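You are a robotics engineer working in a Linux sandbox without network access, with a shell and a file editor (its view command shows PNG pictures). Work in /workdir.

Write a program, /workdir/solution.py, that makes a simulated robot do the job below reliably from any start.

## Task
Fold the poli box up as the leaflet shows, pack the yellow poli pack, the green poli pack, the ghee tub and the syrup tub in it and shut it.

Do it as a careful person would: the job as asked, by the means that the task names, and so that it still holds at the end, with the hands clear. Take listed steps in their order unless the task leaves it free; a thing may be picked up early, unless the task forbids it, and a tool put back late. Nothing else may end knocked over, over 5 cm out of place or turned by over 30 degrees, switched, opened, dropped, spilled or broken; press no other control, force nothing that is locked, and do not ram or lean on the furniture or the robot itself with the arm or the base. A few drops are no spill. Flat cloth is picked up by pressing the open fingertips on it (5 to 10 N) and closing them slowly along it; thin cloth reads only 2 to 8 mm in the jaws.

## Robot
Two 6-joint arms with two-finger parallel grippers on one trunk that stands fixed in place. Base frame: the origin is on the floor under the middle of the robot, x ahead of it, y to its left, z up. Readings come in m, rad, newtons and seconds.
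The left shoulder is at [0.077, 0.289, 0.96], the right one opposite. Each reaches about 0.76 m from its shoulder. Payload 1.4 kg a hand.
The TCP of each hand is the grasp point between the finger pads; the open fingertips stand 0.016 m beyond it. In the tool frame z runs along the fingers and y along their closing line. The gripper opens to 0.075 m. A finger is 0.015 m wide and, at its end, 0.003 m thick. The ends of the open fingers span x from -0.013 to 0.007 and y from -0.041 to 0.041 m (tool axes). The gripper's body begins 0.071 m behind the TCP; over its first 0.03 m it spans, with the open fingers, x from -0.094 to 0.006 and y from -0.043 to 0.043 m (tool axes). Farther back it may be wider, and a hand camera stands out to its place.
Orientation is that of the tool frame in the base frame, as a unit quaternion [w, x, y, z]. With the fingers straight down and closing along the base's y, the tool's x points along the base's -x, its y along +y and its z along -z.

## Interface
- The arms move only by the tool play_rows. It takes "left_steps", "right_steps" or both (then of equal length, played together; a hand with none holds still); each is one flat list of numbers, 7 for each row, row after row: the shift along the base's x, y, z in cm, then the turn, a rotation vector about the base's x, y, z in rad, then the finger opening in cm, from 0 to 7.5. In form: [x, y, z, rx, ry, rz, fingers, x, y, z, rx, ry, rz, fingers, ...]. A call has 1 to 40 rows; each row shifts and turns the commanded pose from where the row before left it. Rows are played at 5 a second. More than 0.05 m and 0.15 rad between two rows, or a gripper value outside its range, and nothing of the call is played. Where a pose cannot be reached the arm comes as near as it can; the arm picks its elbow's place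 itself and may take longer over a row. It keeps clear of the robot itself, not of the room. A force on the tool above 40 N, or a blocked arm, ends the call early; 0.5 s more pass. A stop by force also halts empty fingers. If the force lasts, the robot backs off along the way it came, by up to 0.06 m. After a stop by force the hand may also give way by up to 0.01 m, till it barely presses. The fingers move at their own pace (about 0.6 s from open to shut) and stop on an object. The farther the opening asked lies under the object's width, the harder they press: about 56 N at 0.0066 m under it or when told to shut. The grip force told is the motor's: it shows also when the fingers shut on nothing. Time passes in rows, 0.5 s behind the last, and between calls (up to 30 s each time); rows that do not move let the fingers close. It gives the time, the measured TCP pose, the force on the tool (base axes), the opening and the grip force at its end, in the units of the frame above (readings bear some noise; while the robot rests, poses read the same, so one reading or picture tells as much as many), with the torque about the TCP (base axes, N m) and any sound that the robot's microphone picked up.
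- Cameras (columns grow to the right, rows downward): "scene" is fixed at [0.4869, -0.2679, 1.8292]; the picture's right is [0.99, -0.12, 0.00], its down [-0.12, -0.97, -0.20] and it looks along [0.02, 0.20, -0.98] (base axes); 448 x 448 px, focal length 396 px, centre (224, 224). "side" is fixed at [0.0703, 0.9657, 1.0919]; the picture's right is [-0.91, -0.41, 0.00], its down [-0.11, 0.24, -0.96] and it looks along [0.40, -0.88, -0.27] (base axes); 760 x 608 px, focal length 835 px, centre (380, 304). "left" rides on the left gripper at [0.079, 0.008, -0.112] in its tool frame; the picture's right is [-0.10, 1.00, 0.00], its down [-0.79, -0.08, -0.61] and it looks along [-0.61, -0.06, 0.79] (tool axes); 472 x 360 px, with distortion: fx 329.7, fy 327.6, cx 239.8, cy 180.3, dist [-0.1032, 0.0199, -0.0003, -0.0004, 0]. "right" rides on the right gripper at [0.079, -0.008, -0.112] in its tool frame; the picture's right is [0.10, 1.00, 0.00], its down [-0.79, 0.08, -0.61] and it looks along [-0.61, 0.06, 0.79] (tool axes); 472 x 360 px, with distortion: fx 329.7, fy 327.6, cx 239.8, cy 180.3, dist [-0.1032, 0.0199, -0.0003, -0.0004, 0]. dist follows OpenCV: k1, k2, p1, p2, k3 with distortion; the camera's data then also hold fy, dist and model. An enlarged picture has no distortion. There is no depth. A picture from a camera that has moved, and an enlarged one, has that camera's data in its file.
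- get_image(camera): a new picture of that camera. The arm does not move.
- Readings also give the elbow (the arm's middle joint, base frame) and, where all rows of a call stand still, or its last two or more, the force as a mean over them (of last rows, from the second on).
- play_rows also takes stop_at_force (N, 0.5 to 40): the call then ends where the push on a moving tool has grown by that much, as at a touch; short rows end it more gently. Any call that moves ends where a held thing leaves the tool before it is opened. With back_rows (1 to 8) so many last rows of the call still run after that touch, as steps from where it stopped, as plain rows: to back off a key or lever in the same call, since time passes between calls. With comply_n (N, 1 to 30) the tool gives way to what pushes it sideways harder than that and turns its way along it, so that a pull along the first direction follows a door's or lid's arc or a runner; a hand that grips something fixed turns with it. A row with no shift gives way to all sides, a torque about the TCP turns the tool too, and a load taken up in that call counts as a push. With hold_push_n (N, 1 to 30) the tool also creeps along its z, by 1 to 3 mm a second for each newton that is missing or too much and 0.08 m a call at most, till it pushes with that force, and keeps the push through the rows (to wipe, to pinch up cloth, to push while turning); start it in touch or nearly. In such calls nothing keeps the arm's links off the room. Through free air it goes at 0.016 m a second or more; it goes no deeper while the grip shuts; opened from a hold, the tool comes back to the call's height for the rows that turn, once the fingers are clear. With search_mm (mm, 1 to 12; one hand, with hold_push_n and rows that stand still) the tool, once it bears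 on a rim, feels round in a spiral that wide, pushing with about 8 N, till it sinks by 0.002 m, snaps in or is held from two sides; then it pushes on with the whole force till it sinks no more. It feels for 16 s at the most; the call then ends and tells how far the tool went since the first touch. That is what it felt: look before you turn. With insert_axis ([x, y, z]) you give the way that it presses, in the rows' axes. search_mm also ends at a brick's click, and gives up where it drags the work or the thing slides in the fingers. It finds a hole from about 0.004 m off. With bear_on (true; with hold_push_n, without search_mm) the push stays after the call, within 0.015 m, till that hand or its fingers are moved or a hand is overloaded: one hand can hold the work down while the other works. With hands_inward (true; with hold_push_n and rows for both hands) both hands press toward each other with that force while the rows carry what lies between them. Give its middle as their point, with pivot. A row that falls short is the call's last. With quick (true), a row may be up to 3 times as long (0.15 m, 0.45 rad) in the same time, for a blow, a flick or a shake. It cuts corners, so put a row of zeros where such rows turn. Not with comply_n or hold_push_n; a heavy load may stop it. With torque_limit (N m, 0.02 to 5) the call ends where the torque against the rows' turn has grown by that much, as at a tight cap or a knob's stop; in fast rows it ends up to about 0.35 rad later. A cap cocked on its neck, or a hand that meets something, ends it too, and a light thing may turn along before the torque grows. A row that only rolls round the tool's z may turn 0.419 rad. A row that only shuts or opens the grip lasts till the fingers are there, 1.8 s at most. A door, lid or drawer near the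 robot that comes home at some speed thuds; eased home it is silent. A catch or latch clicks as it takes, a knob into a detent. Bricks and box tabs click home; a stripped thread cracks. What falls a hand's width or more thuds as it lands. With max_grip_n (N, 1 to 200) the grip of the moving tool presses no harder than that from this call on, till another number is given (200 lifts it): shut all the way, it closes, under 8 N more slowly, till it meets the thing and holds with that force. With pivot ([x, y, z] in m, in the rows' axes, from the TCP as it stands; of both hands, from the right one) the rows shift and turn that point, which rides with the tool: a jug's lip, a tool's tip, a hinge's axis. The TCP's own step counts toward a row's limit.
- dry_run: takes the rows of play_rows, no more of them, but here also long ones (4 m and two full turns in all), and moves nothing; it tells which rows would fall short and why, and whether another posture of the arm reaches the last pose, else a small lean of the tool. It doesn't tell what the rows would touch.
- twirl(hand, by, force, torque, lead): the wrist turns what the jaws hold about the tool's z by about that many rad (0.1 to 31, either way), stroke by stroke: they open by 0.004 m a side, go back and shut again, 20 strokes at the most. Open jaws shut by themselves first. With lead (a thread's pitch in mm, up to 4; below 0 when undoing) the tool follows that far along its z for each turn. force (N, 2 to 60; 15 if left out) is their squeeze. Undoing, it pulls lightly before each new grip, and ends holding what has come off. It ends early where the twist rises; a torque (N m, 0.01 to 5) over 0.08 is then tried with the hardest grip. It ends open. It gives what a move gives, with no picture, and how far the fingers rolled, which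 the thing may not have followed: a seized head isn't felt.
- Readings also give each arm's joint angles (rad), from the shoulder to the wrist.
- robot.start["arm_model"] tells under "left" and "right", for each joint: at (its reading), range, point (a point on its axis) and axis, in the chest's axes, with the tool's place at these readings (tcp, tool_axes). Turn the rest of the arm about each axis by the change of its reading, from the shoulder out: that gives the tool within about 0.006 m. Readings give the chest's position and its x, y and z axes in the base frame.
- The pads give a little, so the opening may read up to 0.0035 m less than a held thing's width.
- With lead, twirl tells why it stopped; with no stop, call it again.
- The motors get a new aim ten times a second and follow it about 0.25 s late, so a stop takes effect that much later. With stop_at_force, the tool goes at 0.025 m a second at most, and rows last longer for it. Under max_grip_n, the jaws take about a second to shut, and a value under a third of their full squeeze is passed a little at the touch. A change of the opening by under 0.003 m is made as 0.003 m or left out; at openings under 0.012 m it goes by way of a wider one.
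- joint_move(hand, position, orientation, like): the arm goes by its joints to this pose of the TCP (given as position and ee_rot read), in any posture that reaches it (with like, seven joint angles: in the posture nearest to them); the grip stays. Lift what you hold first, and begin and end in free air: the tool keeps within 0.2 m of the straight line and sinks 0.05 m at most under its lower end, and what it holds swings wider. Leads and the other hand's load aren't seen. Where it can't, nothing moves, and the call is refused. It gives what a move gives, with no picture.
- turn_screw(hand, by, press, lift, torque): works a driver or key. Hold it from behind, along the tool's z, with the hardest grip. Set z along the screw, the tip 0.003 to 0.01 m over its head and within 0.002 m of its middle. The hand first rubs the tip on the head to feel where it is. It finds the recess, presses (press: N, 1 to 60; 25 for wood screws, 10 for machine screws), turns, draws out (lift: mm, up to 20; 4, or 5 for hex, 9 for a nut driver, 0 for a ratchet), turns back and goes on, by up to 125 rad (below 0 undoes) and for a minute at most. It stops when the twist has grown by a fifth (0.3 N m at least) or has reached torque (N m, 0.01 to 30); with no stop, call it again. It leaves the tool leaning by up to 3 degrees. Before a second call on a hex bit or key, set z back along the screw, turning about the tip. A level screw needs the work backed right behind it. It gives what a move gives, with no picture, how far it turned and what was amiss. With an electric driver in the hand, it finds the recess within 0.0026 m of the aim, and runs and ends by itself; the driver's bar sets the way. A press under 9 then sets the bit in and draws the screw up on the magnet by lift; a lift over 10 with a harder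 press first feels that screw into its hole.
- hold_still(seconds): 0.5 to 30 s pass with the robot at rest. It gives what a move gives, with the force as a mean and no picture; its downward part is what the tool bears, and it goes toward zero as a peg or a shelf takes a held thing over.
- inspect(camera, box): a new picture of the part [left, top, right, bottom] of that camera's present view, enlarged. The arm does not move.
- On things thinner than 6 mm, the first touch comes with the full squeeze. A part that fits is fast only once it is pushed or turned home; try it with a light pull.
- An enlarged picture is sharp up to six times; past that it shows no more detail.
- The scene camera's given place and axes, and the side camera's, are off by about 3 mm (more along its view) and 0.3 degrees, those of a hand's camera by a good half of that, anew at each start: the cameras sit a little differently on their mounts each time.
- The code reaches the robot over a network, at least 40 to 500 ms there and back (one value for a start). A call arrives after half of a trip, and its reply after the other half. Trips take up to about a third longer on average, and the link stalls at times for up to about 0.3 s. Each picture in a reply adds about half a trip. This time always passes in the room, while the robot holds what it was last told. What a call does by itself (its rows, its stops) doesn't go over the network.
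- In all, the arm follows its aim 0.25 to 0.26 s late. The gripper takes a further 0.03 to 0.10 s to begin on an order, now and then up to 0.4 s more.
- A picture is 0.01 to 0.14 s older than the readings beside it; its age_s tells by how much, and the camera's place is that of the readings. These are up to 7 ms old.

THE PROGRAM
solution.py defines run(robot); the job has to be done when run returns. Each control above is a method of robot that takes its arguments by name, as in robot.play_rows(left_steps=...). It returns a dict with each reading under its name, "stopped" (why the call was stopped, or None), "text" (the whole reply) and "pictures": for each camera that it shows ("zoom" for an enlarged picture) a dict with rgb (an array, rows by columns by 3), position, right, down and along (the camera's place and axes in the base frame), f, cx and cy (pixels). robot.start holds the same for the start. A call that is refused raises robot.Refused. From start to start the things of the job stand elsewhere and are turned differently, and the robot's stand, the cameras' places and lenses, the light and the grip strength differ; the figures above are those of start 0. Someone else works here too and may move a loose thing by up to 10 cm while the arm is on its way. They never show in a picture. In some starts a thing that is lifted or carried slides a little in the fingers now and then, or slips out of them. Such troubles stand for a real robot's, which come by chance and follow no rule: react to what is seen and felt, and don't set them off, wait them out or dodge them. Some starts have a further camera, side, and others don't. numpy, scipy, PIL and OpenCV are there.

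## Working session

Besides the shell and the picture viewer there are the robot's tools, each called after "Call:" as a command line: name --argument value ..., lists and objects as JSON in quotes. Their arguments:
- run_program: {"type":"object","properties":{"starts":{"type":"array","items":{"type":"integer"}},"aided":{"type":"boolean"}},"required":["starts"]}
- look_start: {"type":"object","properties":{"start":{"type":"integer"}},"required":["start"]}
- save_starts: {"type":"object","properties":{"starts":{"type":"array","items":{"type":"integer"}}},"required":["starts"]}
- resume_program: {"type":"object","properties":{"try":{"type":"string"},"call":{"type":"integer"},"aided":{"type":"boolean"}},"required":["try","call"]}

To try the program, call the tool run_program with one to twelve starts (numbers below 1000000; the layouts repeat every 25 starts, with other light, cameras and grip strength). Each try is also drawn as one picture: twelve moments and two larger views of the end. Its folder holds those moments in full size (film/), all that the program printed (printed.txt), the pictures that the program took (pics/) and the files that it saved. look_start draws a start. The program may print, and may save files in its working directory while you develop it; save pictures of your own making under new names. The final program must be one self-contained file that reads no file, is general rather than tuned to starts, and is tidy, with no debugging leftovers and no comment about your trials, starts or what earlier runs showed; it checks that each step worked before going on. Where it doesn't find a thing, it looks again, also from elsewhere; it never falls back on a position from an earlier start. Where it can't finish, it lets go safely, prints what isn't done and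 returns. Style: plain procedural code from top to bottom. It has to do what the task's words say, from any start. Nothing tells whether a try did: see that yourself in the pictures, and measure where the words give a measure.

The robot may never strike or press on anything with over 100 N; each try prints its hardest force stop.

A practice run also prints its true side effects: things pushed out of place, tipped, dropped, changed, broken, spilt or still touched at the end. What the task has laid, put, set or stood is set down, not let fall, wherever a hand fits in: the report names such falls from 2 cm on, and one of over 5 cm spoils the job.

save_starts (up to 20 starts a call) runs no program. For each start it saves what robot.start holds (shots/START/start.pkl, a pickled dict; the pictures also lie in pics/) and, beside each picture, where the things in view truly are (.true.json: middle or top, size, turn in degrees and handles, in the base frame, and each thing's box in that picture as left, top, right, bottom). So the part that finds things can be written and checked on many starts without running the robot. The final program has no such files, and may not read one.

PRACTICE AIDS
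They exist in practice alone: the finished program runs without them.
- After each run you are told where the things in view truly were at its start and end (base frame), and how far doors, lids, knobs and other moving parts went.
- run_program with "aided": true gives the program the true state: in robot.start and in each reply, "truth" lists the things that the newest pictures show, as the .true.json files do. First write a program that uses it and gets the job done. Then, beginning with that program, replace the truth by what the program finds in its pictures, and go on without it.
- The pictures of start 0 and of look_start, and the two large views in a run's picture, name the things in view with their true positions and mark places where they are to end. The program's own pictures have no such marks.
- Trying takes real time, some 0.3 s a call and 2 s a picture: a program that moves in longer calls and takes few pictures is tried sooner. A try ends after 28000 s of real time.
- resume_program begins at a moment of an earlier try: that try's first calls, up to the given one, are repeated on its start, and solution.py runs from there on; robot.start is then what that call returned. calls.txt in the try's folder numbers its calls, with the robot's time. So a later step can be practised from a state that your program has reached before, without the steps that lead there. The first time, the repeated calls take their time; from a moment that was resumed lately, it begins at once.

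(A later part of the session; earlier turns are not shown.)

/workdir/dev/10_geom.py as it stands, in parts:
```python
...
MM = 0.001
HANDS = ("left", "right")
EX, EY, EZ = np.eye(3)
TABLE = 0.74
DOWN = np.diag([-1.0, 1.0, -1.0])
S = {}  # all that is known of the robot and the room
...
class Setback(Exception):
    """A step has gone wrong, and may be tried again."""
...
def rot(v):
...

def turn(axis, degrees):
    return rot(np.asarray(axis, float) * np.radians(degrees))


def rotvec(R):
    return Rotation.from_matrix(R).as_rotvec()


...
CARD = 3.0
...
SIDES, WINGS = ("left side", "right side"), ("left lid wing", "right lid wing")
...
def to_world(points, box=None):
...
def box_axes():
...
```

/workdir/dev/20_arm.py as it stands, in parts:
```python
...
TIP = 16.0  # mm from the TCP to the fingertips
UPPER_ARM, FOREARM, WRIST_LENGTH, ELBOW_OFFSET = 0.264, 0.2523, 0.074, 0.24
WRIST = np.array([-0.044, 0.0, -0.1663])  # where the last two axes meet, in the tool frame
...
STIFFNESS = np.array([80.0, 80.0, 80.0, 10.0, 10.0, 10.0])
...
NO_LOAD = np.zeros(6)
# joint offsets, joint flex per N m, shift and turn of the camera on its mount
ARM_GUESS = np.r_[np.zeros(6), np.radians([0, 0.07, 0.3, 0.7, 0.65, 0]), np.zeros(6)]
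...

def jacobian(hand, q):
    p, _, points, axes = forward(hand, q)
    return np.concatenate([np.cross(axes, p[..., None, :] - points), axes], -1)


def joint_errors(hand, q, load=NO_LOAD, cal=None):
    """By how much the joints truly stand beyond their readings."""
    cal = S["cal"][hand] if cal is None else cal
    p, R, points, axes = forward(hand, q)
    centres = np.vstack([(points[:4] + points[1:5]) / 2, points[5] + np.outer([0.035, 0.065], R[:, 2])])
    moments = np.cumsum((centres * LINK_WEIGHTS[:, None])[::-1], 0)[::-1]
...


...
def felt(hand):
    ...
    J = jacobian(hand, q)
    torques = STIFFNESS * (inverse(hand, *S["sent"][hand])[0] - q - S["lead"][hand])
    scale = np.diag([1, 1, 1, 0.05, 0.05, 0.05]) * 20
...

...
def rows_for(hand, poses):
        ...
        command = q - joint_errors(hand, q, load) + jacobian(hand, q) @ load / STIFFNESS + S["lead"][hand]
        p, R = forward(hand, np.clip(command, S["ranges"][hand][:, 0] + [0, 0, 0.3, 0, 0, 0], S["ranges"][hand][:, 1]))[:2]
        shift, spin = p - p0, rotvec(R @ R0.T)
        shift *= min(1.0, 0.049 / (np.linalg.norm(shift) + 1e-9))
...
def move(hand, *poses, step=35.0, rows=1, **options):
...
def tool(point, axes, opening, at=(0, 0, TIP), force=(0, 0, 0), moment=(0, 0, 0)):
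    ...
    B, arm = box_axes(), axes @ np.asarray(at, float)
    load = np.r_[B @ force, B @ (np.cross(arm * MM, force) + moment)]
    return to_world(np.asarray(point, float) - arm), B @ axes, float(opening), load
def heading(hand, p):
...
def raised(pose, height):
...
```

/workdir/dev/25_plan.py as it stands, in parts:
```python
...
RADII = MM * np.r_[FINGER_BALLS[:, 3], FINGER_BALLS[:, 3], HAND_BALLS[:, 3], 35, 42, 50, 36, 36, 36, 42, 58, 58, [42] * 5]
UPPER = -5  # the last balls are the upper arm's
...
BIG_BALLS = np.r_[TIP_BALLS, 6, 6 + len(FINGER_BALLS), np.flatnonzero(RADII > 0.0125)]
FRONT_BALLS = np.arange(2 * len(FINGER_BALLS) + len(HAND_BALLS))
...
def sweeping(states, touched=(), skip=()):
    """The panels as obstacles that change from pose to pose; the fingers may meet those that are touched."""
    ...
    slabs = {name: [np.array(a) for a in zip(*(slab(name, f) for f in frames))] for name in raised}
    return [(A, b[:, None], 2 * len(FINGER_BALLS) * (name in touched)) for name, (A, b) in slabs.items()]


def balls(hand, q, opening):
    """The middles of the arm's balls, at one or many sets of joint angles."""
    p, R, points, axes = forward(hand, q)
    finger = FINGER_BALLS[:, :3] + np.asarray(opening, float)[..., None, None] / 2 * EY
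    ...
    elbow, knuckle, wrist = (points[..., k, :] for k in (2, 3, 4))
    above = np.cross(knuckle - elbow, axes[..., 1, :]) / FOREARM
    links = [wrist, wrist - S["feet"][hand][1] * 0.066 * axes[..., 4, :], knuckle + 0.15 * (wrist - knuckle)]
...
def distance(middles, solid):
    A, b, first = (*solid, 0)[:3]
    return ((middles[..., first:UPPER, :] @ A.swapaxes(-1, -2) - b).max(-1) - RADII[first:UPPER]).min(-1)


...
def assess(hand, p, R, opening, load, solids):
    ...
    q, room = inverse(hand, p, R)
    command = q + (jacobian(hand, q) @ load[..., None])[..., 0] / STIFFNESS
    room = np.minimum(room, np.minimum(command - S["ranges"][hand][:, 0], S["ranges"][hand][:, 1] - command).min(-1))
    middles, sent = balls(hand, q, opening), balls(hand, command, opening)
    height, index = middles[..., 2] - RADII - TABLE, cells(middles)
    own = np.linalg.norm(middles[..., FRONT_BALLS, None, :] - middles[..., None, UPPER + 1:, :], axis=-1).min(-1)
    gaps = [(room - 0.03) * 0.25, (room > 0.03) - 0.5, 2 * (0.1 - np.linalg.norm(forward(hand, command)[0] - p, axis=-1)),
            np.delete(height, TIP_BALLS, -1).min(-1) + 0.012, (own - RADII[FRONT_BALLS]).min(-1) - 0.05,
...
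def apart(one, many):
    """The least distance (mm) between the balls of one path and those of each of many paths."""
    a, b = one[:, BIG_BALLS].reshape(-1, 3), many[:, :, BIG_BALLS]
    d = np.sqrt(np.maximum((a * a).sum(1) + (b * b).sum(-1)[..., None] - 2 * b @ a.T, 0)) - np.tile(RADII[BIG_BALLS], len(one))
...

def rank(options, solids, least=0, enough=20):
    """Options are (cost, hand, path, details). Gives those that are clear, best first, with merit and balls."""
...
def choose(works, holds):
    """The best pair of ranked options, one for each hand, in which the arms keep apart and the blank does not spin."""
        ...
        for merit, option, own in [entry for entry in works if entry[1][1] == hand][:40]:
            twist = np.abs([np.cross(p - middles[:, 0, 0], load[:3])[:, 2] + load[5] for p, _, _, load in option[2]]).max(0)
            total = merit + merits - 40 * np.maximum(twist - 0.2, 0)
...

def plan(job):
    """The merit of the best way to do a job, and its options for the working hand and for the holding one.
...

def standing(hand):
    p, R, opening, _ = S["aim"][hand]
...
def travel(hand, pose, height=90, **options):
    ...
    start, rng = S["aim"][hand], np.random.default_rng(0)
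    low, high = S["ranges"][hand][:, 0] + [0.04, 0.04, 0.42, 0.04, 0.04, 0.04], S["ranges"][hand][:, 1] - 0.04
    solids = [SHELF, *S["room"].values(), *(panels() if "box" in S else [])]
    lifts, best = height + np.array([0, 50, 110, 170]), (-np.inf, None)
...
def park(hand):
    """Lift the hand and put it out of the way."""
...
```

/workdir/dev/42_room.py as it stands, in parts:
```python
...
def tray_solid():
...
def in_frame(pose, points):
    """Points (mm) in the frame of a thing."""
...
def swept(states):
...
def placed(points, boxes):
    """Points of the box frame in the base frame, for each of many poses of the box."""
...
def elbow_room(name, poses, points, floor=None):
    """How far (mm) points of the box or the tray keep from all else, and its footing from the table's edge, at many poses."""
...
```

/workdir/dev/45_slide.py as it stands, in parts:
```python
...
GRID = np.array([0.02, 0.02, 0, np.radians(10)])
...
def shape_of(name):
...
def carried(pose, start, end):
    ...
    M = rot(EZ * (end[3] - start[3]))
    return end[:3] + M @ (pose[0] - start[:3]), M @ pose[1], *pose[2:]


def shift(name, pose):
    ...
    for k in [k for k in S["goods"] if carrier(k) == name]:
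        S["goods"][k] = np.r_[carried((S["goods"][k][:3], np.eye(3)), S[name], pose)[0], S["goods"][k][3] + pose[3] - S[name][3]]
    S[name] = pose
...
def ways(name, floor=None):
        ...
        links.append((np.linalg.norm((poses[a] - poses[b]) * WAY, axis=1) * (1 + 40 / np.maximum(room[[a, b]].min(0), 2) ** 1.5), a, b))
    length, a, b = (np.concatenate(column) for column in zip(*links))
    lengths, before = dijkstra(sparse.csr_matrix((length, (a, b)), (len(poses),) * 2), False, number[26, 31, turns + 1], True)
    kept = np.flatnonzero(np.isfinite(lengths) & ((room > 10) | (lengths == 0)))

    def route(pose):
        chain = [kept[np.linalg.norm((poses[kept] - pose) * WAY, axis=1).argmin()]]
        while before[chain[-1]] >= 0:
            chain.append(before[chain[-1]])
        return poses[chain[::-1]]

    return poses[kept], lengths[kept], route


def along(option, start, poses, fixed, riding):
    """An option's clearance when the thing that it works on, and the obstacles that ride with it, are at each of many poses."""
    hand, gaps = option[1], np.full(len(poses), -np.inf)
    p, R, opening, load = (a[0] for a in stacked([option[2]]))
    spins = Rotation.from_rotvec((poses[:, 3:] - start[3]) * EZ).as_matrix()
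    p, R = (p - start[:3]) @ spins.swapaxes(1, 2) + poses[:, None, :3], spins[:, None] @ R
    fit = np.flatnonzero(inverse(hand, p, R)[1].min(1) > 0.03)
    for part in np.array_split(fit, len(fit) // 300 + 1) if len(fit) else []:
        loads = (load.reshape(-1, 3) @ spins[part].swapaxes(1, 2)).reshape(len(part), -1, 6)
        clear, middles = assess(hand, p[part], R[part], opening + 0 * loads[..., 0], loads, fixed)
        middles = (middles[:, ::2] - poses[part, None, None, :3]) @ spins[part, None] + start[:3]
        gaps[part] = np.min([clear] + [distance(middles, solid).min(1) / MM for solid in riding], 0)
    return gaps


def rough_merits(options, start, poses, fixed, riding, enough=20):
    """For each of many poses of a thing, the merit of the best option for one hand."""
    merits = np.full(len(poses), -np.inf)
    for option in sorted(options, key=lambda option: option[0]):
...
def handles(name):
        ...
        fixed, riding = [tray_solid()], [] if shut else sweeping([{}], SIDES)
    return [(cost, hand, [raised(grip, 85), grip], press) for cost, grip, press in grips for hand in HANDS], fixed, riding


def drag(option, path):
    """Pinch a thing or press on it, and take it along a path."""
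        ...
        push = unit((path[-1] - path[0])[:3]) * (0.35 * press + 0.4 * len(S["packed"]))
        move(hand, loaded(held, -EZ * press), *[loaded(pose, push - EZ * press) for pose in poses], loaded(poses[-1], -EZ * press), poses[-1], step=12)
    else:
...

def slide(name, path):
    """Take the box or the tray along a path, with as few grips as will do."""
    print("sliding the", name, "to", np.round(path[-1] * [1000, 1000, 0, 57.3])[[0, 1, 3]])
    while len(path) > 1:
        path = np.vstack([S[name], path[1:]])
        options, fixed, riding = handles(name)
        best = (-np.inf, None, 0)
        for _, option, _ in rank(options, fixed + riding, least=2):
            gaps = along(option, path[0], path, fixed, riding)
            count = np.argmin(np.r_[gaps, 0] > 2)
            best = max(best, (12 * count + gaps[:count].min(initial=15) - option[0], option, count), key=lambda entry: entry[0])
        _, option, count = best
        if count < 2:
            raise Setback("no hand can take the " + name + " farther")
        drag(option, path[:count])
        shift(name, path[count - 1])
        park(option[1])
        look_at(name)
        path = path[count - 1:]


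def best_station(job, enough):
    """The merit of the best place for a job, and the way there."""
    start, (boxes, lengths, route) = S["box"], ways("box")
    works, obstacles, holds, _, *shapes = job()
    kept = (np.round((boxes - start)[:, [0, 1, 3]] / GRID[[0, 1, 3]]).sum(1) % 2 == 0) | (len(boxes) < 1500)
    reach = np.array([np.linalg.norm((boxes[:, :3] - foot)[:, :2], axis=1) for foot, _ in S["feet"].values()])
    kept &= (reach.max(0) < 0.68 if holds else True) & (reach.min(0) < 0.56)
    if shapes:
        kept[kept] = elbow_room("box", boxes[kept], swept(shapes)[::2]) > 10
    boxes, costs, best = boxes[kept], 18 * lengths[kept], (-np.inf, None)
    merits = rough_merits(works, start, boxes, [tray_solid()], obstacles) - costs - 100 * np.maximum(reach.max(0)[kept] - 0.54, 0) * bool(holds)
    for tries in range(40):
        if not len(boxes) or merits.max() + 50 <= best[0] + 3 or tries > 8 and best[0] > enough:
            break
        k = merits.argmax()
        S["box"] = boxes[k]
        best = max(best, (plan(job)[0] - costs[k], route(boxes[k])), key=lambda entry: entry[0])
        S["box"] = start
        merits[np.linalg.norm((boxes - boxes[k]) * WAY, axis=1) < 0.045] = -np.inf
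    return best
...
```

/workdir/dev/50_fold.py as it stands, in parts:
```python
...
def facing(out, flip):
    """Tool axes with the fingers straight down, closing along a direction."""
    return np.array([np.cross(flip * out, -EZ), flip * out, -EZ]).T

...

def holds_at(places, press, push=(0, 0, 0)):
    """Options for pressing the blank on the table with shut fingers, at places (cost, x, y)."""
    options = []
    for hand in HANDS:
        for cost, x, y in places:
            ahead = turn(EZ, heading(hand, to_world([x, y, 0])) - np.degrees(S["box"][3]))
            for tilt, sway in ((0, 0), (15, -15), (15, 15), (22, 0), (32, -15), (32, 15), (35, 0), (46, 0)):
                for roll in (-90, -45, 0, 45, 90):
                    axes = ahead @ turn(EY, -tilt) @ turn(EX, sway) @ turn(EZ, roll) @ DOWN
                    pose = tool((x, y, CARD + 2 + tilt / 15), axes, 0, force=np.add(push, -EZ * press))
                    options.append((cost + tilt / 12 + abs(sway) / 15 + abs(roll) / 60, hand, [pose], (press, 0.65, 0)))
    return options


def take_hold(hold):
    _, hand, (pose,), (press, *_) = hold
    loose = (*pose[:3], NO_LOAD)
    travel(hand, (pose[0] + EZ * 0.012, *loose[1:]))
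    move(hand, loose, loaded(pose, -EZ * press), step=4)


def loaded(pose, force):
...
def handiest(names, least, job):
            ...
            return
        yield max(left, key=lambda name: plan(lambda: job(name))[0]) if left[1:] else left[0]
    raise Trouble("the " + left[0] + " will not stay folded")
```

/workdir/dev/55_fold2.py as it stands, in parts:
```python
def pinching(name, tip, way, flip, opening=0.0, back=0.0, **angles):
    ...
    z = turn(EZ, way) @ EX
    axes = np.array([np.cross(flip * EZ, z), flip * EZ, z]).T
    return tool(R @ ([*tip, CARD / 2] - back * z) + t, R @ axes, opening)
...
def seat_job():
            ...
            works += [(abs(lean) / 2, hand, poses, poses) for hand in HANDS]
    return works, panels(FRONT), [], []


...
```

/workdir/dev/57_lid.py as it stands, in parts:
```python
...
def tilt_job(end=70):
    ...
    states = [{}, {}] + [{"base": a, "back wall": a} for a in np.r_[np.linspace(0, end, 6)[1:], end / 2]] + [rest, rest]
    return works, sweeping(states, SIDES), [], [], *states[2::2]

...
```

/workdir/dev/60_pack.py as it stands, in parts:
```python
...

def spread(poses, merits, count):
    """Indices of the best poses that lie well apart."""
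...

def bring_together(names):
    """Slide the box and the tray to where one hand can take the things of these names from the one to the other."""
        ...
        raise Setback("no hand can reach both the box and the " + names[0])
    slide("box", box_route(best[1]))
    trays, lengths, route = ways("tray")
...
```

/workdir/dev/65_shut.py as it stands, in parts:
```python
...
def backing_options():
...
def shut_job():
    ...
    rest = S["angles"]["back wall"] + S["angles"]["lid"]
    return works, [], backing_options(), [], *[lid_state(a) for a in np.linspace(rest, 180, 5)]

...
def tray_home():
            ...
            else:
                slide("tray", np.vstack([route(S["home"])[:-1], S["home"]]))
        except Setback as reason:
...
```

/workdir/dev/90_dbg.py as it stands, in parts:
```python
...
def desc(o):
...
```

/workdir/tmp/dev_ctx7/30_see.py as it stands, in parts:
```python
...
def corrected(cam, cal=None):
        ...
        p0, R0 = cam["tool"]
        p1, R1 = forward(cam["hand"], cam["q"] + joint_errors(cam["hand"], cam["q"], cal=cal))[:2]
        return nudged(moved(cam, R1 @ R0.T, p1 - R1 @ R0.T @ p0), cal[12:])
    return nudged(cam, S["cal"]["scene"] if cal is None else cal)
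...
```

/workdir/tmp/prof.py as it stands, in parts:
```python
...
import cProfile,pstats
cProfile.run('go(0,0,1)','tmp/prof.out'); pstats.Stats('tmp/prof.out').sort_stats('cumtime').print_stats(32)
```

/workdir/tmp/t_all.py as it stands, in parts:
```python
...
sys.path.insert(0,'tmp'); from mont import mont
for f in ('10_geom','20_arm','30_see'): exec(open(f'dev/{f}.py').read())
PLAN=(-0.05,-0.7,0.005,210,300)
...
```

```bash
cd /workdir
python3 - <<'E'
s=open('dev/20_arm.py').read()
old=s[s.index('# joint offsets, joint flex'):s.index('def jacobian')]
new='''# An arm's errors: joint offsets, joint flex per N m, shift and turn of the camera on the hand, tilt and shift of the foot.
AS_READ = np.zeros(23)
ARM_GUESS = np.r_[np.radians([0, -0.15, 0.2, 0, 0, 0, 0, 0.05, 0.03, 0.62, 0.9, 0]), 0, 0, 0.001, 0, 0, 0, 0, -0.012, 0, 0, 0.001]
ARM_DOUBT = np.r_[np.radians([0.45, 0.25, 0.35, 2, 1.5, 2, 1e-3, 0.02, 0.08, 0.12, 0.2, 1e-3]),
                  0.001, 0.0013, 0.0025, 0.002, 0.002, 0.002, 0.004, 0.004, 0.007, 0.003, 0.002]


def mount(hand, cal):
    """The place and axes of an arm's foot, and the sense in which its upright joints turn."""
    cal = S["cal"][hand] if cal is None else cal
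    return S["feet"][hand][0] + cal[20:], rot([cal[18], cal[19], 0]), S["feet"][hand][1]


def forward(hand, q, cal=None):
    """The tool's place and axes, and the joints' points and axes, at one or many sets of joint angles."""
    foot, M, side = mount(hand, cal)
    ahead, left, up = M.T
    yaw, lean, bend, pitch, sway, roll = np.moveaxis(q, -1, 0)[..., None]
    h, a = np.cos(yaw) * ahead + np.sin(side * yaw) * left, np.cos(yaw) * left - np.sin(side * yaw) * ahead
    pitch = lean + bend + pitch
    upper, fore, d = (np.sin(t) * h + np.cos(t) * up for t in (lean, lean + bend - ELBOW_OFFSET, pitch))
    n = np.sin(pitch) * up - np.cos(pitch) * h
    z = np.sin(sway) * d + side * np.cos(sway) * a
    y = np.sin(sway) * a - side * np.cos(sway) * d
    c, s = np.cos(roll), np.sin(side * roll)
    R = np.stack([s * y - c * n, c * y + s * n, z], -1)
    points = foot + np.cumsum(np.stack([0 * h, 0.02 * h, UPPER_ARM * upper, FOREARM * fore, WRIST_LENGTH * d, 0 * h], -2), -2)
    return points[..., 5, :] - R @ WRIST, R, points, np.stack([side * up + 0 * h, a, a, a, -side * n, side * z], -2)


def inverse(hand, p, R, cal=None):
    """Joint angles for one or many tool poses, and the room (rad) left to the joints' ends."""
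    foot, M, side = mount(hand, cal)
    wrist, R = (p + R @ WRIST - foot) @ M, M.T @ R
    z, h = R[..., 2], wrist * [1, 1, 0]
    h /= np.linalg.norm(h, axis=-1, keepdims=True)
    a = np.cross(EZ, h)
    pitch = np.arctan2((z * h).sum(-1), z[..., 2]) % (2 * np.pi)
    d = np.sin(pitch)[..., None] * h + np.cos(pitch)[..., None] * EZ
    v = wrist - WRIST_LENGTH * d - 0.02 * h
    span = np.linalg.norm(v, axis=-1)
    lean = np.arctan2((v * h).sum(-1), v[..., 2]) - np.arccos(
        np.clip((span ** 2 + UPPER_ARM ** 2 - FOREARM ** 2) / (2 * span * UPPER_ARM), -1, 1))
    bend = np.arccos(np.clip((span ** 2 - UPPER_ARM ** 2 - FOREARM ** 2) / (2 * UPPER_ARM * FOREARM), -1, 1))
    n = np.cross(d, a)
    roll = np.arctan2((R[..., 1] * n).sum(-1), -(R[..., 0] * n).sum(-1))
    q = np.stack([side * np.arctan2(h[..., 1], h[..., 0]), lean, bend + ELBOW_OFFSET, pitch - lean - bend - ELBOW_OFFSET,
                  np.pi / 2 - side * np.arcsin(np.clip((z * a).sum(-1), -1, 1)), side * roll], -1)
    return q, np.minimum(joint_room(hand, q - (S["cal"][hand] if cal is None else cal)[:6]), (UPPER_ARM + FOREARM - span) * 8)


def joint_room(hand, q):
    return np.minimum(q - S["ranges"][hand][:, 0], S["ranges"][hand][:, 1] - q).min(-1)


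'''
s=s.replace(old,new)
s=s.replace('''    p, R, points, axes = forward(hand, q)
    centres''','''    p, R, points, axes = forward(hand, q, cal)
    centres''')
s=s.replace('''inverse(hand, *S["sent"][hand])[0] - q''','''inverse(hand, *S["sent"][hand], AS_READ)[0] - q''')
s=s.replace('''S["ranges"][hand][:, 1]))[:2]
        shift''','''S["ranges"][hand][:, 1]), AS_READ)[:2]
        shift''')
open('dev/20_arm.py','w').write(s)

s=open('dev/25_plan.py').read()
s=s.replace('''def balls(hand, q, opening):
    """The middles of the arm's balls, at one or many sets of joint angles."""
    p, R, points, axes = forward(hand, q)''','''def balls(hand, q, opening, cal=None):
    """The middles of the arm's balls, at one or many sets of joint angles."""
    p, R, points, axes = forward(hand, q, cal)''')
s=s.replace('''    command = q + (jacobian(hand, q) @ load[..., None])[..., 0] / STIFFNESS
    room = np.minimum(room, np.minimum(command - S["ranges"][hand][:, 0], S["ranges"][hand][:, 1] - command).min(-1))
    middles, sent = balls(hand, q, opening), balls(hand, command, opening)
''','''    loaded_q = q + (jacobian(hand, q) @ load[..., None])[..., 0] / STIFFNESS
    command = loaded_q - S["cal"][hand][:6]
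    room = np.minimum(room, joint_room(hand, command))
    middles, sent = balls(hand, q, opening), balls(hand, command, opening, AS_READ)
''')
s=s.replace("np.linalg.norm(forward(hand, command)[0] - p, axis=-1)","np.linalg.norm(forward(hand, loaded_q)[0] - p, axis=-1)")
s=s.replace('''    low, high = S["ranges"][hand][:, 0] + [0.04, 0.04, 0.42, 0.04, 0.04, 0.04], S["ranges"][hand][:, 1] - 0.04
''','''    low, high = S["ranges"][hand].T + S["cal"][hand][:6] + [[0.04, 0.04, 0.42, 0.04, 0.04, 0.04], [-0.04] * 6]
''')
open('dev/25_plan.py','w').write(s)

s=open('dev/30_see.py').read()
s=s.replace('''joint_errors(cam["hand"], cam["q"], cal=cal))[:2]''','''joint_errors(cam["hand"], cam["q"], cal=cal), cal)[:2]''').replace("cal[12:])","cal[12:18])")
open('dev/30_see.py','w').write(s)
E
tail -qn 1 tmp/ideal/{1,2,3,4,5,6,13,14,15,16,17}.txt; cat tmp/ideal/{1,13,2}.txt | grep -v "!! reach.*travel"
```

```text
DONE 1
shut_lid back wall
TROUBLE the left side will not stay folded
DONE 14
sliding the tray to [ 713. -218.  125.]
=== layout 1 [407, 157, 7] [415, -169, 8]
pry right side
sliding the box to [347. 157.   7.]
  merit 62 l c8 [112, 6, 3] t15 r-55 None
lift_side right side
sliding the tray to [ 395. -329.  -12.]
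sliding the box to [347.  37.   7.]
  merit 48 l c10 [100, -5, 23] t33 r-52 r c7 [-15, -55, 7] t35 r75
pry left side
sliding the box to [407.  57.   7.]
  merit 70 l c0 [-112, 0, 1] t3 r-30 None
lift_side left side
sliding the box to [427.  -3.  47.]
  merit 31 r c10 [-100, 5, 23] t33 r55 l c6 [15, 55, 7] t35 r33
-- fold_sides 92s rows 1091
roll_ear left front ear
  merit 68 r c0 [-101, -125, 31] t1 r71 l c2 [0, 190, 5] t0 r-39
roll_ear right back ear
  merit 57 l c12 [103, 134, 31] t1 r-33 r c1 [-60, -180, 5] t0 r0
roll_ear right front ear
sliding the box to [387.  37.   7.]
  merit 69 r c0 [103, -134, 31] t1 r-81 l c1 [0, 190, 5] t0 r0
roll_ear right back ear
  merit 69 l c0 [59, 118, 32] t1 r-8 r c1 [-60, -180, 5] t0 r0
roll_ear left back ear
sliding the box to [387.  37. -13.]
  merit 69 l c0 [-101, 125, 31] t1 r108 r c1 [60, -180, 5] t0 r0
-- fold_ears 16s rows 2140
lift_wall front wall
  merit 64 r c3 [6, -161, 3] t10 r41 l c3 [0, 10, 6] t21 r40
roll_wall front wall
  merit 60 r c0 [0, -149, 68] t14 r36 l c3 [0, 35, 6] t21 r40
seat_tabs front wall
  merit 58 l c0 [0, -92, 52] t0 r-49 None
-- fold_front 1s rows 2655
tilt_box back wall
  merit 65 l c3 [-93, 45, 23] t10 r-51 None
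push_lid back wall
sliding the box to [467.  37.  27.]
  merit 50 l c2 [0, 314, 130] t19 r47 r c2 [0, -50, 6] t21 r-5
roll_wing left lid wing
sliding the box to [487.  17. 107.]
  merit 68 r c2 [-119, 217, 156] t34 r89 l c0 [50, 20, 5] t0 r0
roll_wing right lid wing
sliding the box to [487.  -3.  77.]
  merit 68 l c2 [119, 217, 156] t34 r94 r c0 [-50, 20, 5] t0 r0
roll_flap lid flap
sliding the box to [447.  57.  27.]
  merit 65 l c2 [0, 246, 197] t43 r19 r c2 [0, 20, 6] t21 r-5
-- fold_lid 84s rows 3862
packing the yellow poli pack
  merit 13 r c0 [-291, -266, 14] t0 r-71 r c0 [-50, 0, 13] t0 r102
packing the green poli pack
  merit 7 r c4 [-229, -316, 14] t14 r-68 r c0 [4, 0, 13] t14 r96
packing the ghee tub
sliding the box to [407.  17.  27.]
sliding the tray to [ 395. -329.  -12.]
  merit 10 r c4 [-137, -388, 14] t14 r89 r c0 [54, 36, 13] t14 r17
packing the syrup tub
  merit 10 r c4 [-81, -318, 14] t14 r-78 r c0 [54, -36, 13] t14 r9
-- pack_goods 7s rows 4516
shut_lid back wall
sliding the box to [427. -23.  37.]
  merit 49 r c10 [0, 97, 202] t20 r11 l c3 [30, 103, 38] t26 r51
-- shut_box 24s rows 4814
sliding the box to [427.  97.  37.]
sliding the tray to [ 415. -169.    8.]
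-- tray_home 1s rows 4998
DONE 1
=== layout 13 [256, 180, 57] [568, 8, 54]
pry right side
  merit 68 l c2 [112, -55, 1] t3 r-21 None
lift_side right side
sliding the tray to [ 588. -232.   44.]
sliding the box to [356. 200.  57.]
  merit 55 l c1 [99, -35, 20] t14 r-31 r c13 [-55, -55, 7] t35 r85
pry left side
  merit 68 l c2 [-112, -55, 1] t3 r6 None
lift_side left side
sliding the box to [336. 180. 187.]
setback: no hand can take the box farther
pry left side
  merit 62 l c8 [-112, -6, 3] t15 r-59 None
lift_side left side
sliding the box to [336. 180. 187.]
setback: no hand can take the box farther
pry left side
  merit 62 l c8 [-112, -6, 3] t15 r-59 None
lift_side left side
sliding the box to [336. 180. 187.]
setback: no hand can take the box farther
pry left side
  merit 62 l c8 [-112, -6, 3] t15 r-59 None
lift_side left side
sliding the box to [336. 180. 187.]
setback: no hand can take the box farther
pry left side
  merit 62 l c8 [-112, -6, 3] t15 r-59 None
lift_side left side
sliding the box to [336. 180. 187.]
setback: no hand can take the box farther
pry left side
  merit 62 l c8 [-112, -6, 3] t15 r-59 None
lift_side left side
sliding the box to [336. 180. 187.]
setback: no hand can take the box farther
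pry left side
  merit 62 l c8 [-112, -6, 3] t15 r-59 None
lift_side left side
sliding the box to [336. 180. 187.]
setback: no hand can take the box farther
pry left side
  merit 62 l c8 [-112, -6, 3] t15 r-59 None
lift_side left side
sliding the box to [336. 180. 187.]
setback: no hand can take the box farther
TROUBLE the left side will not stay folded
=== layout 2 [310, 237, 46] [506, -35, 56]
pry right side
  merit 70 l c0 [112, 0, 1] t3 r-43 None
lift_side right side
sliding the tray to [ 666. -275.  -54.]
sliding the box to [410. 157.  46.]
  merit 49 l c1 [99, 35, 20] t14 r-39 r c12 [-55, -20, 7] t35 r-85
pry left side
  merit 70 l c0 [-112, 0, 1] t3 r-2 None
lift_side left side
sliding the box to [430.  77.  36.]
  merit 29 r c10 [-100, 5, 23] t33 r83 l c6 [15, 55, 7] t35 r32
-- fold_sides 125s rows 926
roll_ear left front ear
  merit 69 r c0 [-101, -125, 31] t1 r93 l c1 [60, 260, 5] t0 r0
roll_ear right back ear
  merit 64 l c5 [103, 134, 31] t14 r-50 r c1 [-60, -180, 5] t0 r0
roll_ear left back ear
sliding the box to [450.  57.  26.]
  merit 64 r c5 [-101, 125, 31] t14 r-70 l c1 [60, 260, 5] t0 r0
roll_ear right front ear
sliding the box to [390.  37.   6.]
  merit 69 r c0 [103, -134, 31] t1 r-80 l c1 [0, 190, 5] t0 r0
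-- fold_ears 24s rows 1806
lift_wall front wall
  merit 64 r c3 [6, -161, 3] t10 r19 l c3 [0, 10, 6] t21 r40
roll_wall front wall
  merit 63 r c1 [-20, -149, 68] t14 r15 l c3 [0, 35, 6] t21 r40
seat_tabs front wall
  merit 58 r c0 [0, -92, 52] t0 r114 None
-- fold_front 3s rows 2317
tilt_box back wall
  merit 65 l c3 [-93, 25, 23] t10 r-29 None
push_lid back wall
sliding the box to [450.  17.  26.]
  merit 50 l c2 [0, 314, 130] t19 r49 r c2 [0, -50, 6] t21 r-5
roll_wing left lid wing
sliding the box to [490.  17. 106.]
  merit 68 r c2 [-119, 217, 156] t34 r91 l c0 [50, 20, 5] t0 r0
roll_wing right lid wing
sliding the box to [470.  17.  76.]
  merit 68 l c0 [119, 217, 156] t35 r82 r c0 [-50, 20, 5] t0 r0
roll_flap lid flap
sliding the box to [450.  57.  26.]
  merit 65 l c2 [0, 246, 197] t43 r18 r c2 [0, 20, 6] t21 r-5
-- fold_lid 106s rows 3504
packing the yellow poli pack
sliding the box to [310.  97.  -4.]
sliding the tray to [ 466. -135.  -44.]
  merit 14 r c0 [230, -265, 14] t0 r-29 r c0 [0, 50, 13] t0 r-110
packing the green poli pack
  merit 14 r c0 [169, -213, 14] t0 r-20 r c0 [0, -4, 13] t0 r-113
packing the ghee tub
  merit 14 r c0 [133, -124, 14] t0 r103 r c0 [36, -54, 13] t0 r-32
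packing the syrup tub
  merit 14 r c0 [75, -193, 14] t0 r99 r c0 [-36, -54, 13] t0 r-24
-- pack_goods 19s rows 4253
shut_lid back wall
sliding the tray to [ 666. -275.  -54.]
setback: there is no room for it
shut_lid back walltail: cannot open 'tmp/ideal/3.txt' for reading: No such file or directory
tail: cannot open 'tmp/ideal/4.txt' for reading: No such file or directory
tail: cannot open 'tmp/ideal/5.txt' for reading: No such file or directory
tail: cannot open 'tmp/ideal/6.txt' for reading: No such file or directory
tail: cannot open 'tmp/ideal/16.txt' for reading: No such file or directory
tail: cannot open 'tmp/ideal/17.txt' for reading: No such file or directory
```

```bash
cd /workdir; pkill -f tmp/ideal.py; python3 - <<'E'
import re
s=open('dev/10_geom.py').read()
s=s.replace('''def turn(axis, degrees):
    return rot(np.asarray(axis, float) * np.radians(degrees))
''','''def turn(axis, degrees):
    return rot(np.asarray(axis, float) * (degrees * np.pi / 180))


def cross(a, b):
    return a[..., [1, 2, 0]] * b[..., [2, 0, 1]] - a[..., [2, 0, 1]] * b[..., [1, 2, 0]]
''')
open('dev/10_geom.py','w').write(s)
s=open('dev/20_arm.py').read()
s=s.replace("np.cross(arm * MM, force) + moment","cross(arm * MM, np.asarray(force)) + moment")
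s=s.replace("a = np.cross(EZ, h)","a = cross(EZ, h)").replace("n = np.cross(d, a)","n = cross(d, a)").replace("np.concatenate([np.cross(axes, p[","np.concatenate([cross(axes, p[")
open('dev/20_arm.py','w').write(s)

s=open('dev/25_plan.py').read()
s=s.replace("return [(A, b[:, None], 2 *","return [(A, b, 2 *")
s=s.replace('''    return ((middles[..., first:UPPER, :] @ A.swapaxes(-1, -2) - b).max(-1) - RADII[first:UPPER]).min(-1)
''','''    return ((A @ middles[..., first:UPPER, :].swapaxes(-1, -2) - b[..., None]).max(-2) - RADII[first:UPPER]).min(-1)


def squares(a, b):
    """The squared distances between two sets of points."""
    return (a * a).sum(-1)[..., None] + (b * b).sum(-1)[..., None, :] - 2 * a @ b.swapaxes(-1, -2)
''')
s=s.replace('''np.linalg.norm(middles[..., FRONT_BALLS, None, :] - middles[..., None, UPPER + 1:, :], axis=-1).min(-1)''','''np.sqrt(squares(middles[..., UPPER + 1:, :], middles[..., FRONT_BALLS, :]).min(-2))''')
old=s[s.index('    a, b = one[:, BIG_BALLS]'):s.index('def rank(')]
s=s.replace(old,'''    a, b = (np.float32(middles[..., BIG_BALLS, :] - [0.4, 0, TABLE]) for middles in (one, many))
    d = np.sqrt(np.abs(squares(a, b.reshape(-1, 3)).min(0))) - RADII[BIG_BALLS, None].astype(np.float32)
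    return (d.min(0).reshape(b.shape[:-1]) - RADII[BIG_BALLS]).min((1, 2)) / MM


''')
old=s[s.index('def plan(job):'):s.index('def standing(')]
s=s.replace(old,'''def plan(works, obstacles, holds=None, hold_obstacles=(), *shapes):
    """The merit of the best way to do a job, and its options for the working hand and for the holding one.

    A job is the options and obstacles for the working hand, a function that gives the options for the holding
    hand, that hand's obstacles, and then the shapes through which the box passes.
    """
    ranked = rank(works, [*obstacles, tray_solid()])
    if not ranked or shapes and elbow_room("box", S["box"][None], swept(shapes))[0] < 3:
        return -np.inf, None, None
    return choose(ranked, rank(holds(), [*hold_obstacles, tray_solid()])) if holds else (ranked[0][0] + 50, ranked[0][1], None)


''')
s=s.replace("np.cross(p - middles[:, 0, 0], load[:3])","cross(p - middles[:, 0, 0], load[:3])").replace("above = np.cross(","above = cross(")
open('dev/25_plan.py','w').write(s)

s=open('dev/50_fold.py').read()
old=s[s.index('def holds_at('):s.index('def take_hold(')]
s=s.replace(old,'''def holds_at(places, press, push=(0, 0, 0)):
    """A function that gives the options for pressing the blank on the table with shut fingers, at places (cost, x, y)."""
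    tilts = ((0, 0), (15, -15), (15, 15), (22, 0), (32, -15), (32, 15), (35, 0), (46, 0))
    costs, heights, leans = (np.array(column) for column in zip(*(
        (tilt / 12 + abs(sway) / 15 + abs(roll) / 60, CARD + 2 + tilt / 15, turn(EY, -tilt) @ turn(EX, sway) @ turn(EZ, roll) @ DOWN)
        for tilt, sway in tilts for roll in (-90, -45, 0, 45, 90))))

    def options():
        found, force = [], box_axes() @ push - EZ * press
        for hand in HANDS:
            for cost, x, y in places:
                axes = turn(EZ, heading(hand, to_world([x, y, 0]))) @ leans
                arms = axes[:, :, 2] * TIP * MM
                poses = zip(to_world([x, y, 0]) + np.outer(heights * MM, EZ) - arms, axes, 0 * costs, np.c_[force + 0 * arms, cross(arms, force)])
                found += [(cost + more, hand, [pose], (press, 0.65, 0)) for more, pose in zip(costs, poses)]
        return found

    return options


''')
s=s.replace("plan(lambda: job(name))[0]","plan(*job(name))[0]")
s=s.replace("np.array([np.cross(flip * out, -EZ)","np.array([cross(flip * out, -EZ)")
open('dev/50_fold.py','w').write(s)

for f in ('52_pry','55_fold2','57_lid'):
    s=open(f'dev/{f}.py').read()
    s=s.replace(", [], []\n","\n").replace("sweeping(states, SIDES), [], [], *states","sweeping(states, SIDES), None, [], *states")
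    s=s.replace("np.cross(flip * EZ, z)","cross(flip * EZ, z)")
    open(f'dev/{f}.py','w').write(s)
s=open('dev/65_shut.py').read()
s=s.replace("backing_options(), []","backing_options, []")
open('dev/65_shut.py','w').write(s)

s=open('dev/45_slide.py').read()
s=s.replace('''    return end[:3] + M @ (pose[0] - start[:3]), M @ pose[1], *pose[2:]
''','''    return end[:3] + M @ (pose[0] - start[:3]), M @ pose[1], pose[2], (pose[3].reshape(2, 3) @ M.T).ravel()


def carried_solids(solids, start, end):
    M = rot(EZ * (end[3] - start[3]))
    return [(A @ M.T, b + A @ (M.T @ end[:3] - start[:3]), *rest) for A, b, *rest in solids]
''')
s=s.replace('''np.r_[carried((S["goods"][k][:3], np.eye(3)), S[name], pose)[0], S''','''np.r_[to_world(in_frame(S[name], S["goods"][k][:3]), pose), S''')
old=s[s.index('    length, a, b = (np.concatenate'):s.index('def along(')]
s=s.replace(old,'''    length, a, b = (np.concatenate(column) for column in zip(*links))
    grips, banned = handles(name), np.zeros(len(poses), bool)

    def spanned():
        open_ = ~banned[a] & ~banned[b]
        return dijkstra(sparse.csr_matrix((length[open_], (a[open_], b[open_])), (len(poses),) * 2), False, number[26, 31, turns + 1], True)

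    def route(pose):
        """The way to a pose, along all of which a hand can take the thing, or None."""
        for _ in range(6):
            lengths, before = spanned()
            chain = [np.linalg.norm((poses - pose) * WAY, axis=1).argmin()]
            if np.isinf(lengths[chain[0]]):
                break
            while before[chain[-1]] >= 0:
                chain.append(before[chain[-1]])
            path, done = poses[chain[::-1]], 0
            while done < len(path) - 1 and (count := next_leg(grips, path[done:], 4)[1]) > 1:
                done += count - 1
            if done == len(path) - 1:
                return path
            near = np.linalg.norm((poses - path[done + 1]) * WAY, axis=1)
            banned[near < np.linalg.norm((poses - path[max(0, done - 1)]) * WAY, axis=1).clip(0, 0.05)] = True
        return None

    lengths = spanned()[0]
    kept = np.isfinite(lengths) & ((room > 10) | (lengths == 0))
    return poses[kept], lengths[kept], route


''')
s=s.replace('''    return [(cost, hand, [raised(grip, 85), grip], press) for cost, grip, press in grips for hand in HANDS], fixed, riding
''','''    options = [(cost, hand, [raised(grip, 85), grip], press) for cost, grip, press in grips for hand in HANDS]
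    return sorted(options, key=lambda option: option[0]), S[name], fixed, riding


def next_leg(grips, path, least):
    """The best option to take a thing along a path, and for how many of its poses that will do."""
    options, start, fixed, riding = grips
    best = (-np.inf, None, 0)
    moved = [(*option[:2], [carried(pose, start, path[0]) for pose in option[2]], option[3]) for option in options]
    riding = carried_solids(riding, start, path[0])
    for merit, option, _ in rank(moved, fixed + riding, least):
        if 12 * len(path) + min(merit, 15 - option[0]) > best[0]:
            gaps = along(option, path[0], path, fixed, riding)
            count = np.argmin(np.r_[gaps, 0] > least)
            best = max(best, (12 * count + gaps[:count].min(initial=15) - option[0], option, count), key=lambda entry: entry[0])
    return best[1:]
''')
s=s.replace('''        move(hand, loaded(held, -EZ * press), *[''','''        move(hand, loaded(held, -EZ * press), *[''')
old=s[s.index('def slide('):]
s=s.replace(old,'''def slide(name, path):
    """Take the box or the tray along a path, with as few grips as will do."""
    print("sliding the", name, "to", np.round(path[-1] * [1000, 1000, 0, 57.3])[[0, 1, 3]])
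    while len(path) > 1:
        path = np.vstack([S[name], path[1:]])
        option, count = next_leg(handles(name), path, 0)
        if count < 2:
            raise Setback("no hand can take the " + name + " farther")
        drag(name, option, path[:count])
        shift(name, path[count - 1])
        park(option[1])
        look_at(name)
        path = path[count - 1:]


def best_station(job, least, enough):
    """The merit of the best place for a job, if it has more than the least, and the way there."""
    start, (boxes, lengths, route) = S["box"], ways("box")
    works, obstacles, holds, hold_obstacles, *shapes = job + (None, [])[len(job) - 2:]
    kept = (np.round((boxes - start)[:, [0, 1, 3]] / GRID[[0, 1, 3]]).sum(1) % 2 == 0) | (len(boxes) < 1500)
    reach = np.array([np.linalg.norm((boxes[:, :3] - foot)[:, :2], axis=1) for foot, _ in S["feet"].values()])
    kept &= (reach.max(0) < 0.68 if holds else True) & (reach.min(0) < 0.56)
    if shapes:
        kept[kept] = elbow_room("box", boxes[kept], swept(shapes)[::2]) > 10
    boxes, costs, tried = boxes[kept], 18 * lengths[kept], []
    hopes = 50 + rough_merits(works, start, boxes, [tray_solid()], obstacles) - costs - 100 * np.maximum(reach.max(0)[kept] - 0.54, 0) * bool(holds)
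    while len(boxes) and len(tried) < 70:
        k, best = hopes.argmax(), max([least] + [entry[0] for entry in tried])
        if hopes[k] <= best + 2 or len(tried) > 8 and best > enough:
            break
        S["box"] = boxes[k]
        moved = [(*option[:2], [carried(pose, start, boxes[k]) for pose in option[2]], None) for option in works]
        merit = plan(moved, carried_solids(obstacles, start, boxes[k]), holds, carried_solids(hold_obstacles, start, boxes[k]), *shapes)[0]
        S["box"] = start
        tried.append((merit - costs[k], k))
        off = np.linalg.norm((boxes - boxes[k]) * WAY, axis=1)
        hopes = np.where(off < 0.03, -np.inf, hopes - np.clip(hopes[k] - tried[-1][0], -10, 35) * 0.7 * np.exp(-(off / 0.09) ** 2))
    for merit, k in sorted(tried, reverse=True)[:6]:
        if merit > least and (path := route(boxes[k])) is not None:
            return merit, path
    return -np.inf, None


def stow_tray():
    """Slide the tray out of the way, to where a hand can still take it. Tells whether it has moved."""
    trays, lengths, route = ways("tray")
    outlines = placed(shape_of("tray")[::3], trays)[..., :2]
    gains = np.minimum(np.linalg.norm(outlines - [0.42, 0.08], axis=-1).min(1), 0.3) - 0.12 * lengths
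    better = np.argsort(-gains)[:600]
    better = better[gains[better] > gains[lengths.argmin()] + 0.02]
    options, start, fixed, riding = handles("tray")
    better = better[rough_merits(options, start, trays[better], fixed, riding) > 8]
    for k in spread(trays[better], gains[better], 4):
        if (path := route(trays[better[k]])) is not None:
            slide("tray", path)
            return True
    return False


def spread(poses, merits, count):
    """Indices of the best poses that lie well apart."""
    merits, chosen = merits.copy(), []
    while len(chosen) < count and np.isfinite(merits).any():
        chosen.append(merits.argmax())
        merits[np.linalg.norm((poses - poses[chosen[-1]]) * WAY, axis=1) < 0.035] = -np.inf
    return np.array(chosen, int)


def ready(job, good=50):
    """Bring the box to a place where a job can be done, and give the options for the two hands."""
    for _ in range(4):
        here = job()
        merit, work, hold = plan(*here)
        if merit > good:
            break
        better, path = best_station(here, merit + 2, good)
        if max(better, merit) < good - 12 and stow_tray():
            merit, work, hold = plan(*here)
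            better, path = best_station(here, merit + 2, good)
        if path is None:
            break
        slide("box", path)
        good, work = min(good, better - 8), None
    if not work:
        raise Setback("there is no room for it")
    print("  merit %.0f" % merit, desc(work), desc(hold))
    return work, hold
''')
s=s.replace("def drag(option, path):","def drag(name, option, path):")
open('dev/45_slide.py','w').write(s)
s=open('dev/60_pack.py').read()
old=s[s.index('def spread('):s.index('def bring_together')]
s=s.replace(old,'')
s=s.replace('''    slide("box", box_route(best[1]))''','''    slide("box", box_route(best[1]))''')
open('dev/60_pack.py','w').write(s)
s=open('dev/45_slide.py').read()
s=s.replace('''    print("sliding the", name,''','''    if path is None:
        raise Setback("there is no way to slide the " + name)
    print("sliding the", name,''')
open('dev/45_slide.py','w').write(s)
s=open('dev/65_shut.py').read()
s=s.replace('''np.vstack([route(S["home"])[:-1], S["home"]])''','''route(S["home"])''')
open('dev/65_shut.py','w').write(s)
E
sed -i 's/go(0,0,1)/go(0,0,7)/' tmp/prof.py; OMP_NUM_THREADS=1 python3 tmp/prof.py 2>&1 | cut -c1-130 | tail -92
```

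```text
-- fold_sides 18s rows 959
roll_ear left front ear
  merit 69 l c0 [-103, -134, 31] t1 r-72 r c1 [0, 190, 5] t0 r0
roll_ear left back ear
  merit 69 r c0 [-103, 134, 31] t1 r-81 l c1 [-60, -180, 5] t0 r0
roll_ear right back ear
sliding the box to [433.  50. 169.]
  merit 65 l c0 [101, 125, 31] t1 r-55 r c5 [-60, 260, 7] t35 r-7
roll_ear right front ear
  merit 69 l c0 [101, -125, 31] t1 r106 r c1 [-60, 190, 5] t0 r0
-- fold_ears 7s rows 1772
lift_wall front wall
  merit 63 l c3 [-6, -161, 3] t10 r1 r c3 [0, 35, 6] t21 r41
roll_wall front wall
  merit 62 l c4 [14, -150, 69] t17 r0 r c3 [0, 35, 6] t21 r41
seat_tabs front wall
  merit 58 l c0 [0, -92, 52] t0 r95 None
-- fold_front 1s rows 2261
tilt_box back wall
  merit 52 l c3 [93, 25, 23] t58 r-67 None
push_lid back wall
  merit 49 r c2 [0, 314, 130] t19 r46 l c3 [0, -30, 6] t21 r34
roll_wing left lid wing
sliding the box to [433.  70. 159.]
  merit 68 r c0 [-119, 217, 156] t35 r18 l c0 [50, -20, 5] t0 r0
roll_wing right lid wing
sliding the box to [493.  10.  79.]
  merit 67 l c2 [119, 217, 156] t34 r95 r c1 [-50, 20, 5] t0 r-41
roll_flap lid flap
  merit 53 r c7 [-40, 246, 197] t49 r-23 l c2 [0, -20, 6] t21 r-4
-- fold_lid 19s rows 3328
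packing the yellow poli pack
  merit 8 r c6 [-189, -179, 14] t25 r-15 r c0 [0, 50, 13] t18 r-38
packing the green poli pack
sliding the box to [393.  90.  19.]
sliding the tray to [ 488. -167.  134.]
  merit 10 r c4 [5, -270, 14] t14 r-26 r c0 [0, -4, 13] t14 r29
packing the ghee tub
  merit 10 r c4 [1, -367, 14] t14 r-38 r c0 [36, -54, 13] t14 r-66
packing the syrup tub
  merit 14 r c0 [82, -327, 14] t0 r112 r c0 [-36, -54, 13] t0 r-58
-- pack_goods 7s rows 4044
shut_lid back wall
sliding the tray to [ 668. -287.  134.]
sliding the box to [ 353.   50. -161.]
  merit 39 l c6 [0, 111, 188] t24 r59 r c12 [0, 103, 38] t29 r46
-- shut_box 13s rows 4579
sliding the tray to [ 608. -147.   34.]
-- tray_home 1s rows 4779
DONE 0
Sun Dec 27 10:41:29 2026    tmp/prof.out

         10165642 function calls (10162864 primitive calls) in 67.330 seconds

   Ordered by: cumulative time
   List reduced from 703 to 32 due to restriction <32>

   ncalls  tottime  percall  cumtime  percall filename:lineno(function)
        1    0.000    0.000   67.337   67.337 {built-in method builtins.exec}
        1    0.000    0.000   67.337   67.337 <string>:1(<module>)
        1    0.002    0.002   67.337   67.337 <string>:47(go)
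       17    0.014    0.001   55.133    3.243 dev/50_fold.py:93(attempt)
       17    0.015    0.001   53.678    3.158 dev/45_slide.py:252(ready)
        9    0.141    0.016   42.099    4.678 dev/45_slide.py:199(best_station)
      598    7.385    0.012   23.661    0.040 dev/42_room.py:180(elbow_room)
       15    0.186    0.012   22.517    1.501 dev/45_slide.py:39(ways)
   220234   19.340    0.000   19.340    0.000 {method 'reduce' of 'numpy.ufunc' objects}
        1    0.000    0.000   18.979   18.979 dev/57_lid.py:135(fold_lid)
     2184    1.244    0.001   17.906    0.008 dev/25_plan.py:85(assess)
        1    0.000    0.000   17.800   17.800 dev/52_pry.py:89(fold_sides)
     2278    1.276    0.001   15.667    0.007 dev/45_slide.py:87(along)
    35849    0.045    0.000   15.310    0.000 {method 'max' of 'numpy.ndarray' objects}
       26    0.125    0.005   15.093    0.581 dev/45_slide.py:102(rough_merits)
      131    0.115    0.001   13.786    0.105 dev/25_plan.py:140(plan)
        1    0.000    0.000   13.243   13.243 dev/65_shut.py:67(shut_box)
    30872    4.029    0.000    9.670    0.000 dev/25_plan.py:71(distance)
      260    0.111    0.000    9.618    0.037 dev/25_plan.py:109(rank)
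        1    0.002    0.002    7.468    7.468 dev/60_pack.py:104(pack_goods)
        1    0.378    0.378    6.958    6.958 dev/60_pack.py:46(bring_together)
        1    0.000    0.000    6.507    6.507 dev/55_fold2.py:49(fold_ears)
     3993    2.340    0.001    4.384    0.001 dev/42_room.py:23(cells)
     5528    2.229    0.000    4.285    0.001 dev/25_plan.py:58(balls)
     6006    2.087    0.000    4.234    0.001 dev/20_arm.py:44(inverse)
    15441    1.992    0.000    3.983    0.000 dev/20_arm.py:27(forward)
    13006    1.300    0.000    3.523    0.000 dev/10_geom.py:94(panel_frames)
   451483    0.275    0.000    3.126    0.000 dev/10_geom.py:31(rot)
       80    0.128    0.002    2.993    0.037 dev/25_plan.py:120(choose)
      739    0.161    0.000    2.771    0.004 dev/25_plan.py:102(apart)
   451483    2.753    0.000    2.753    0.000 {Rodrigues}
```

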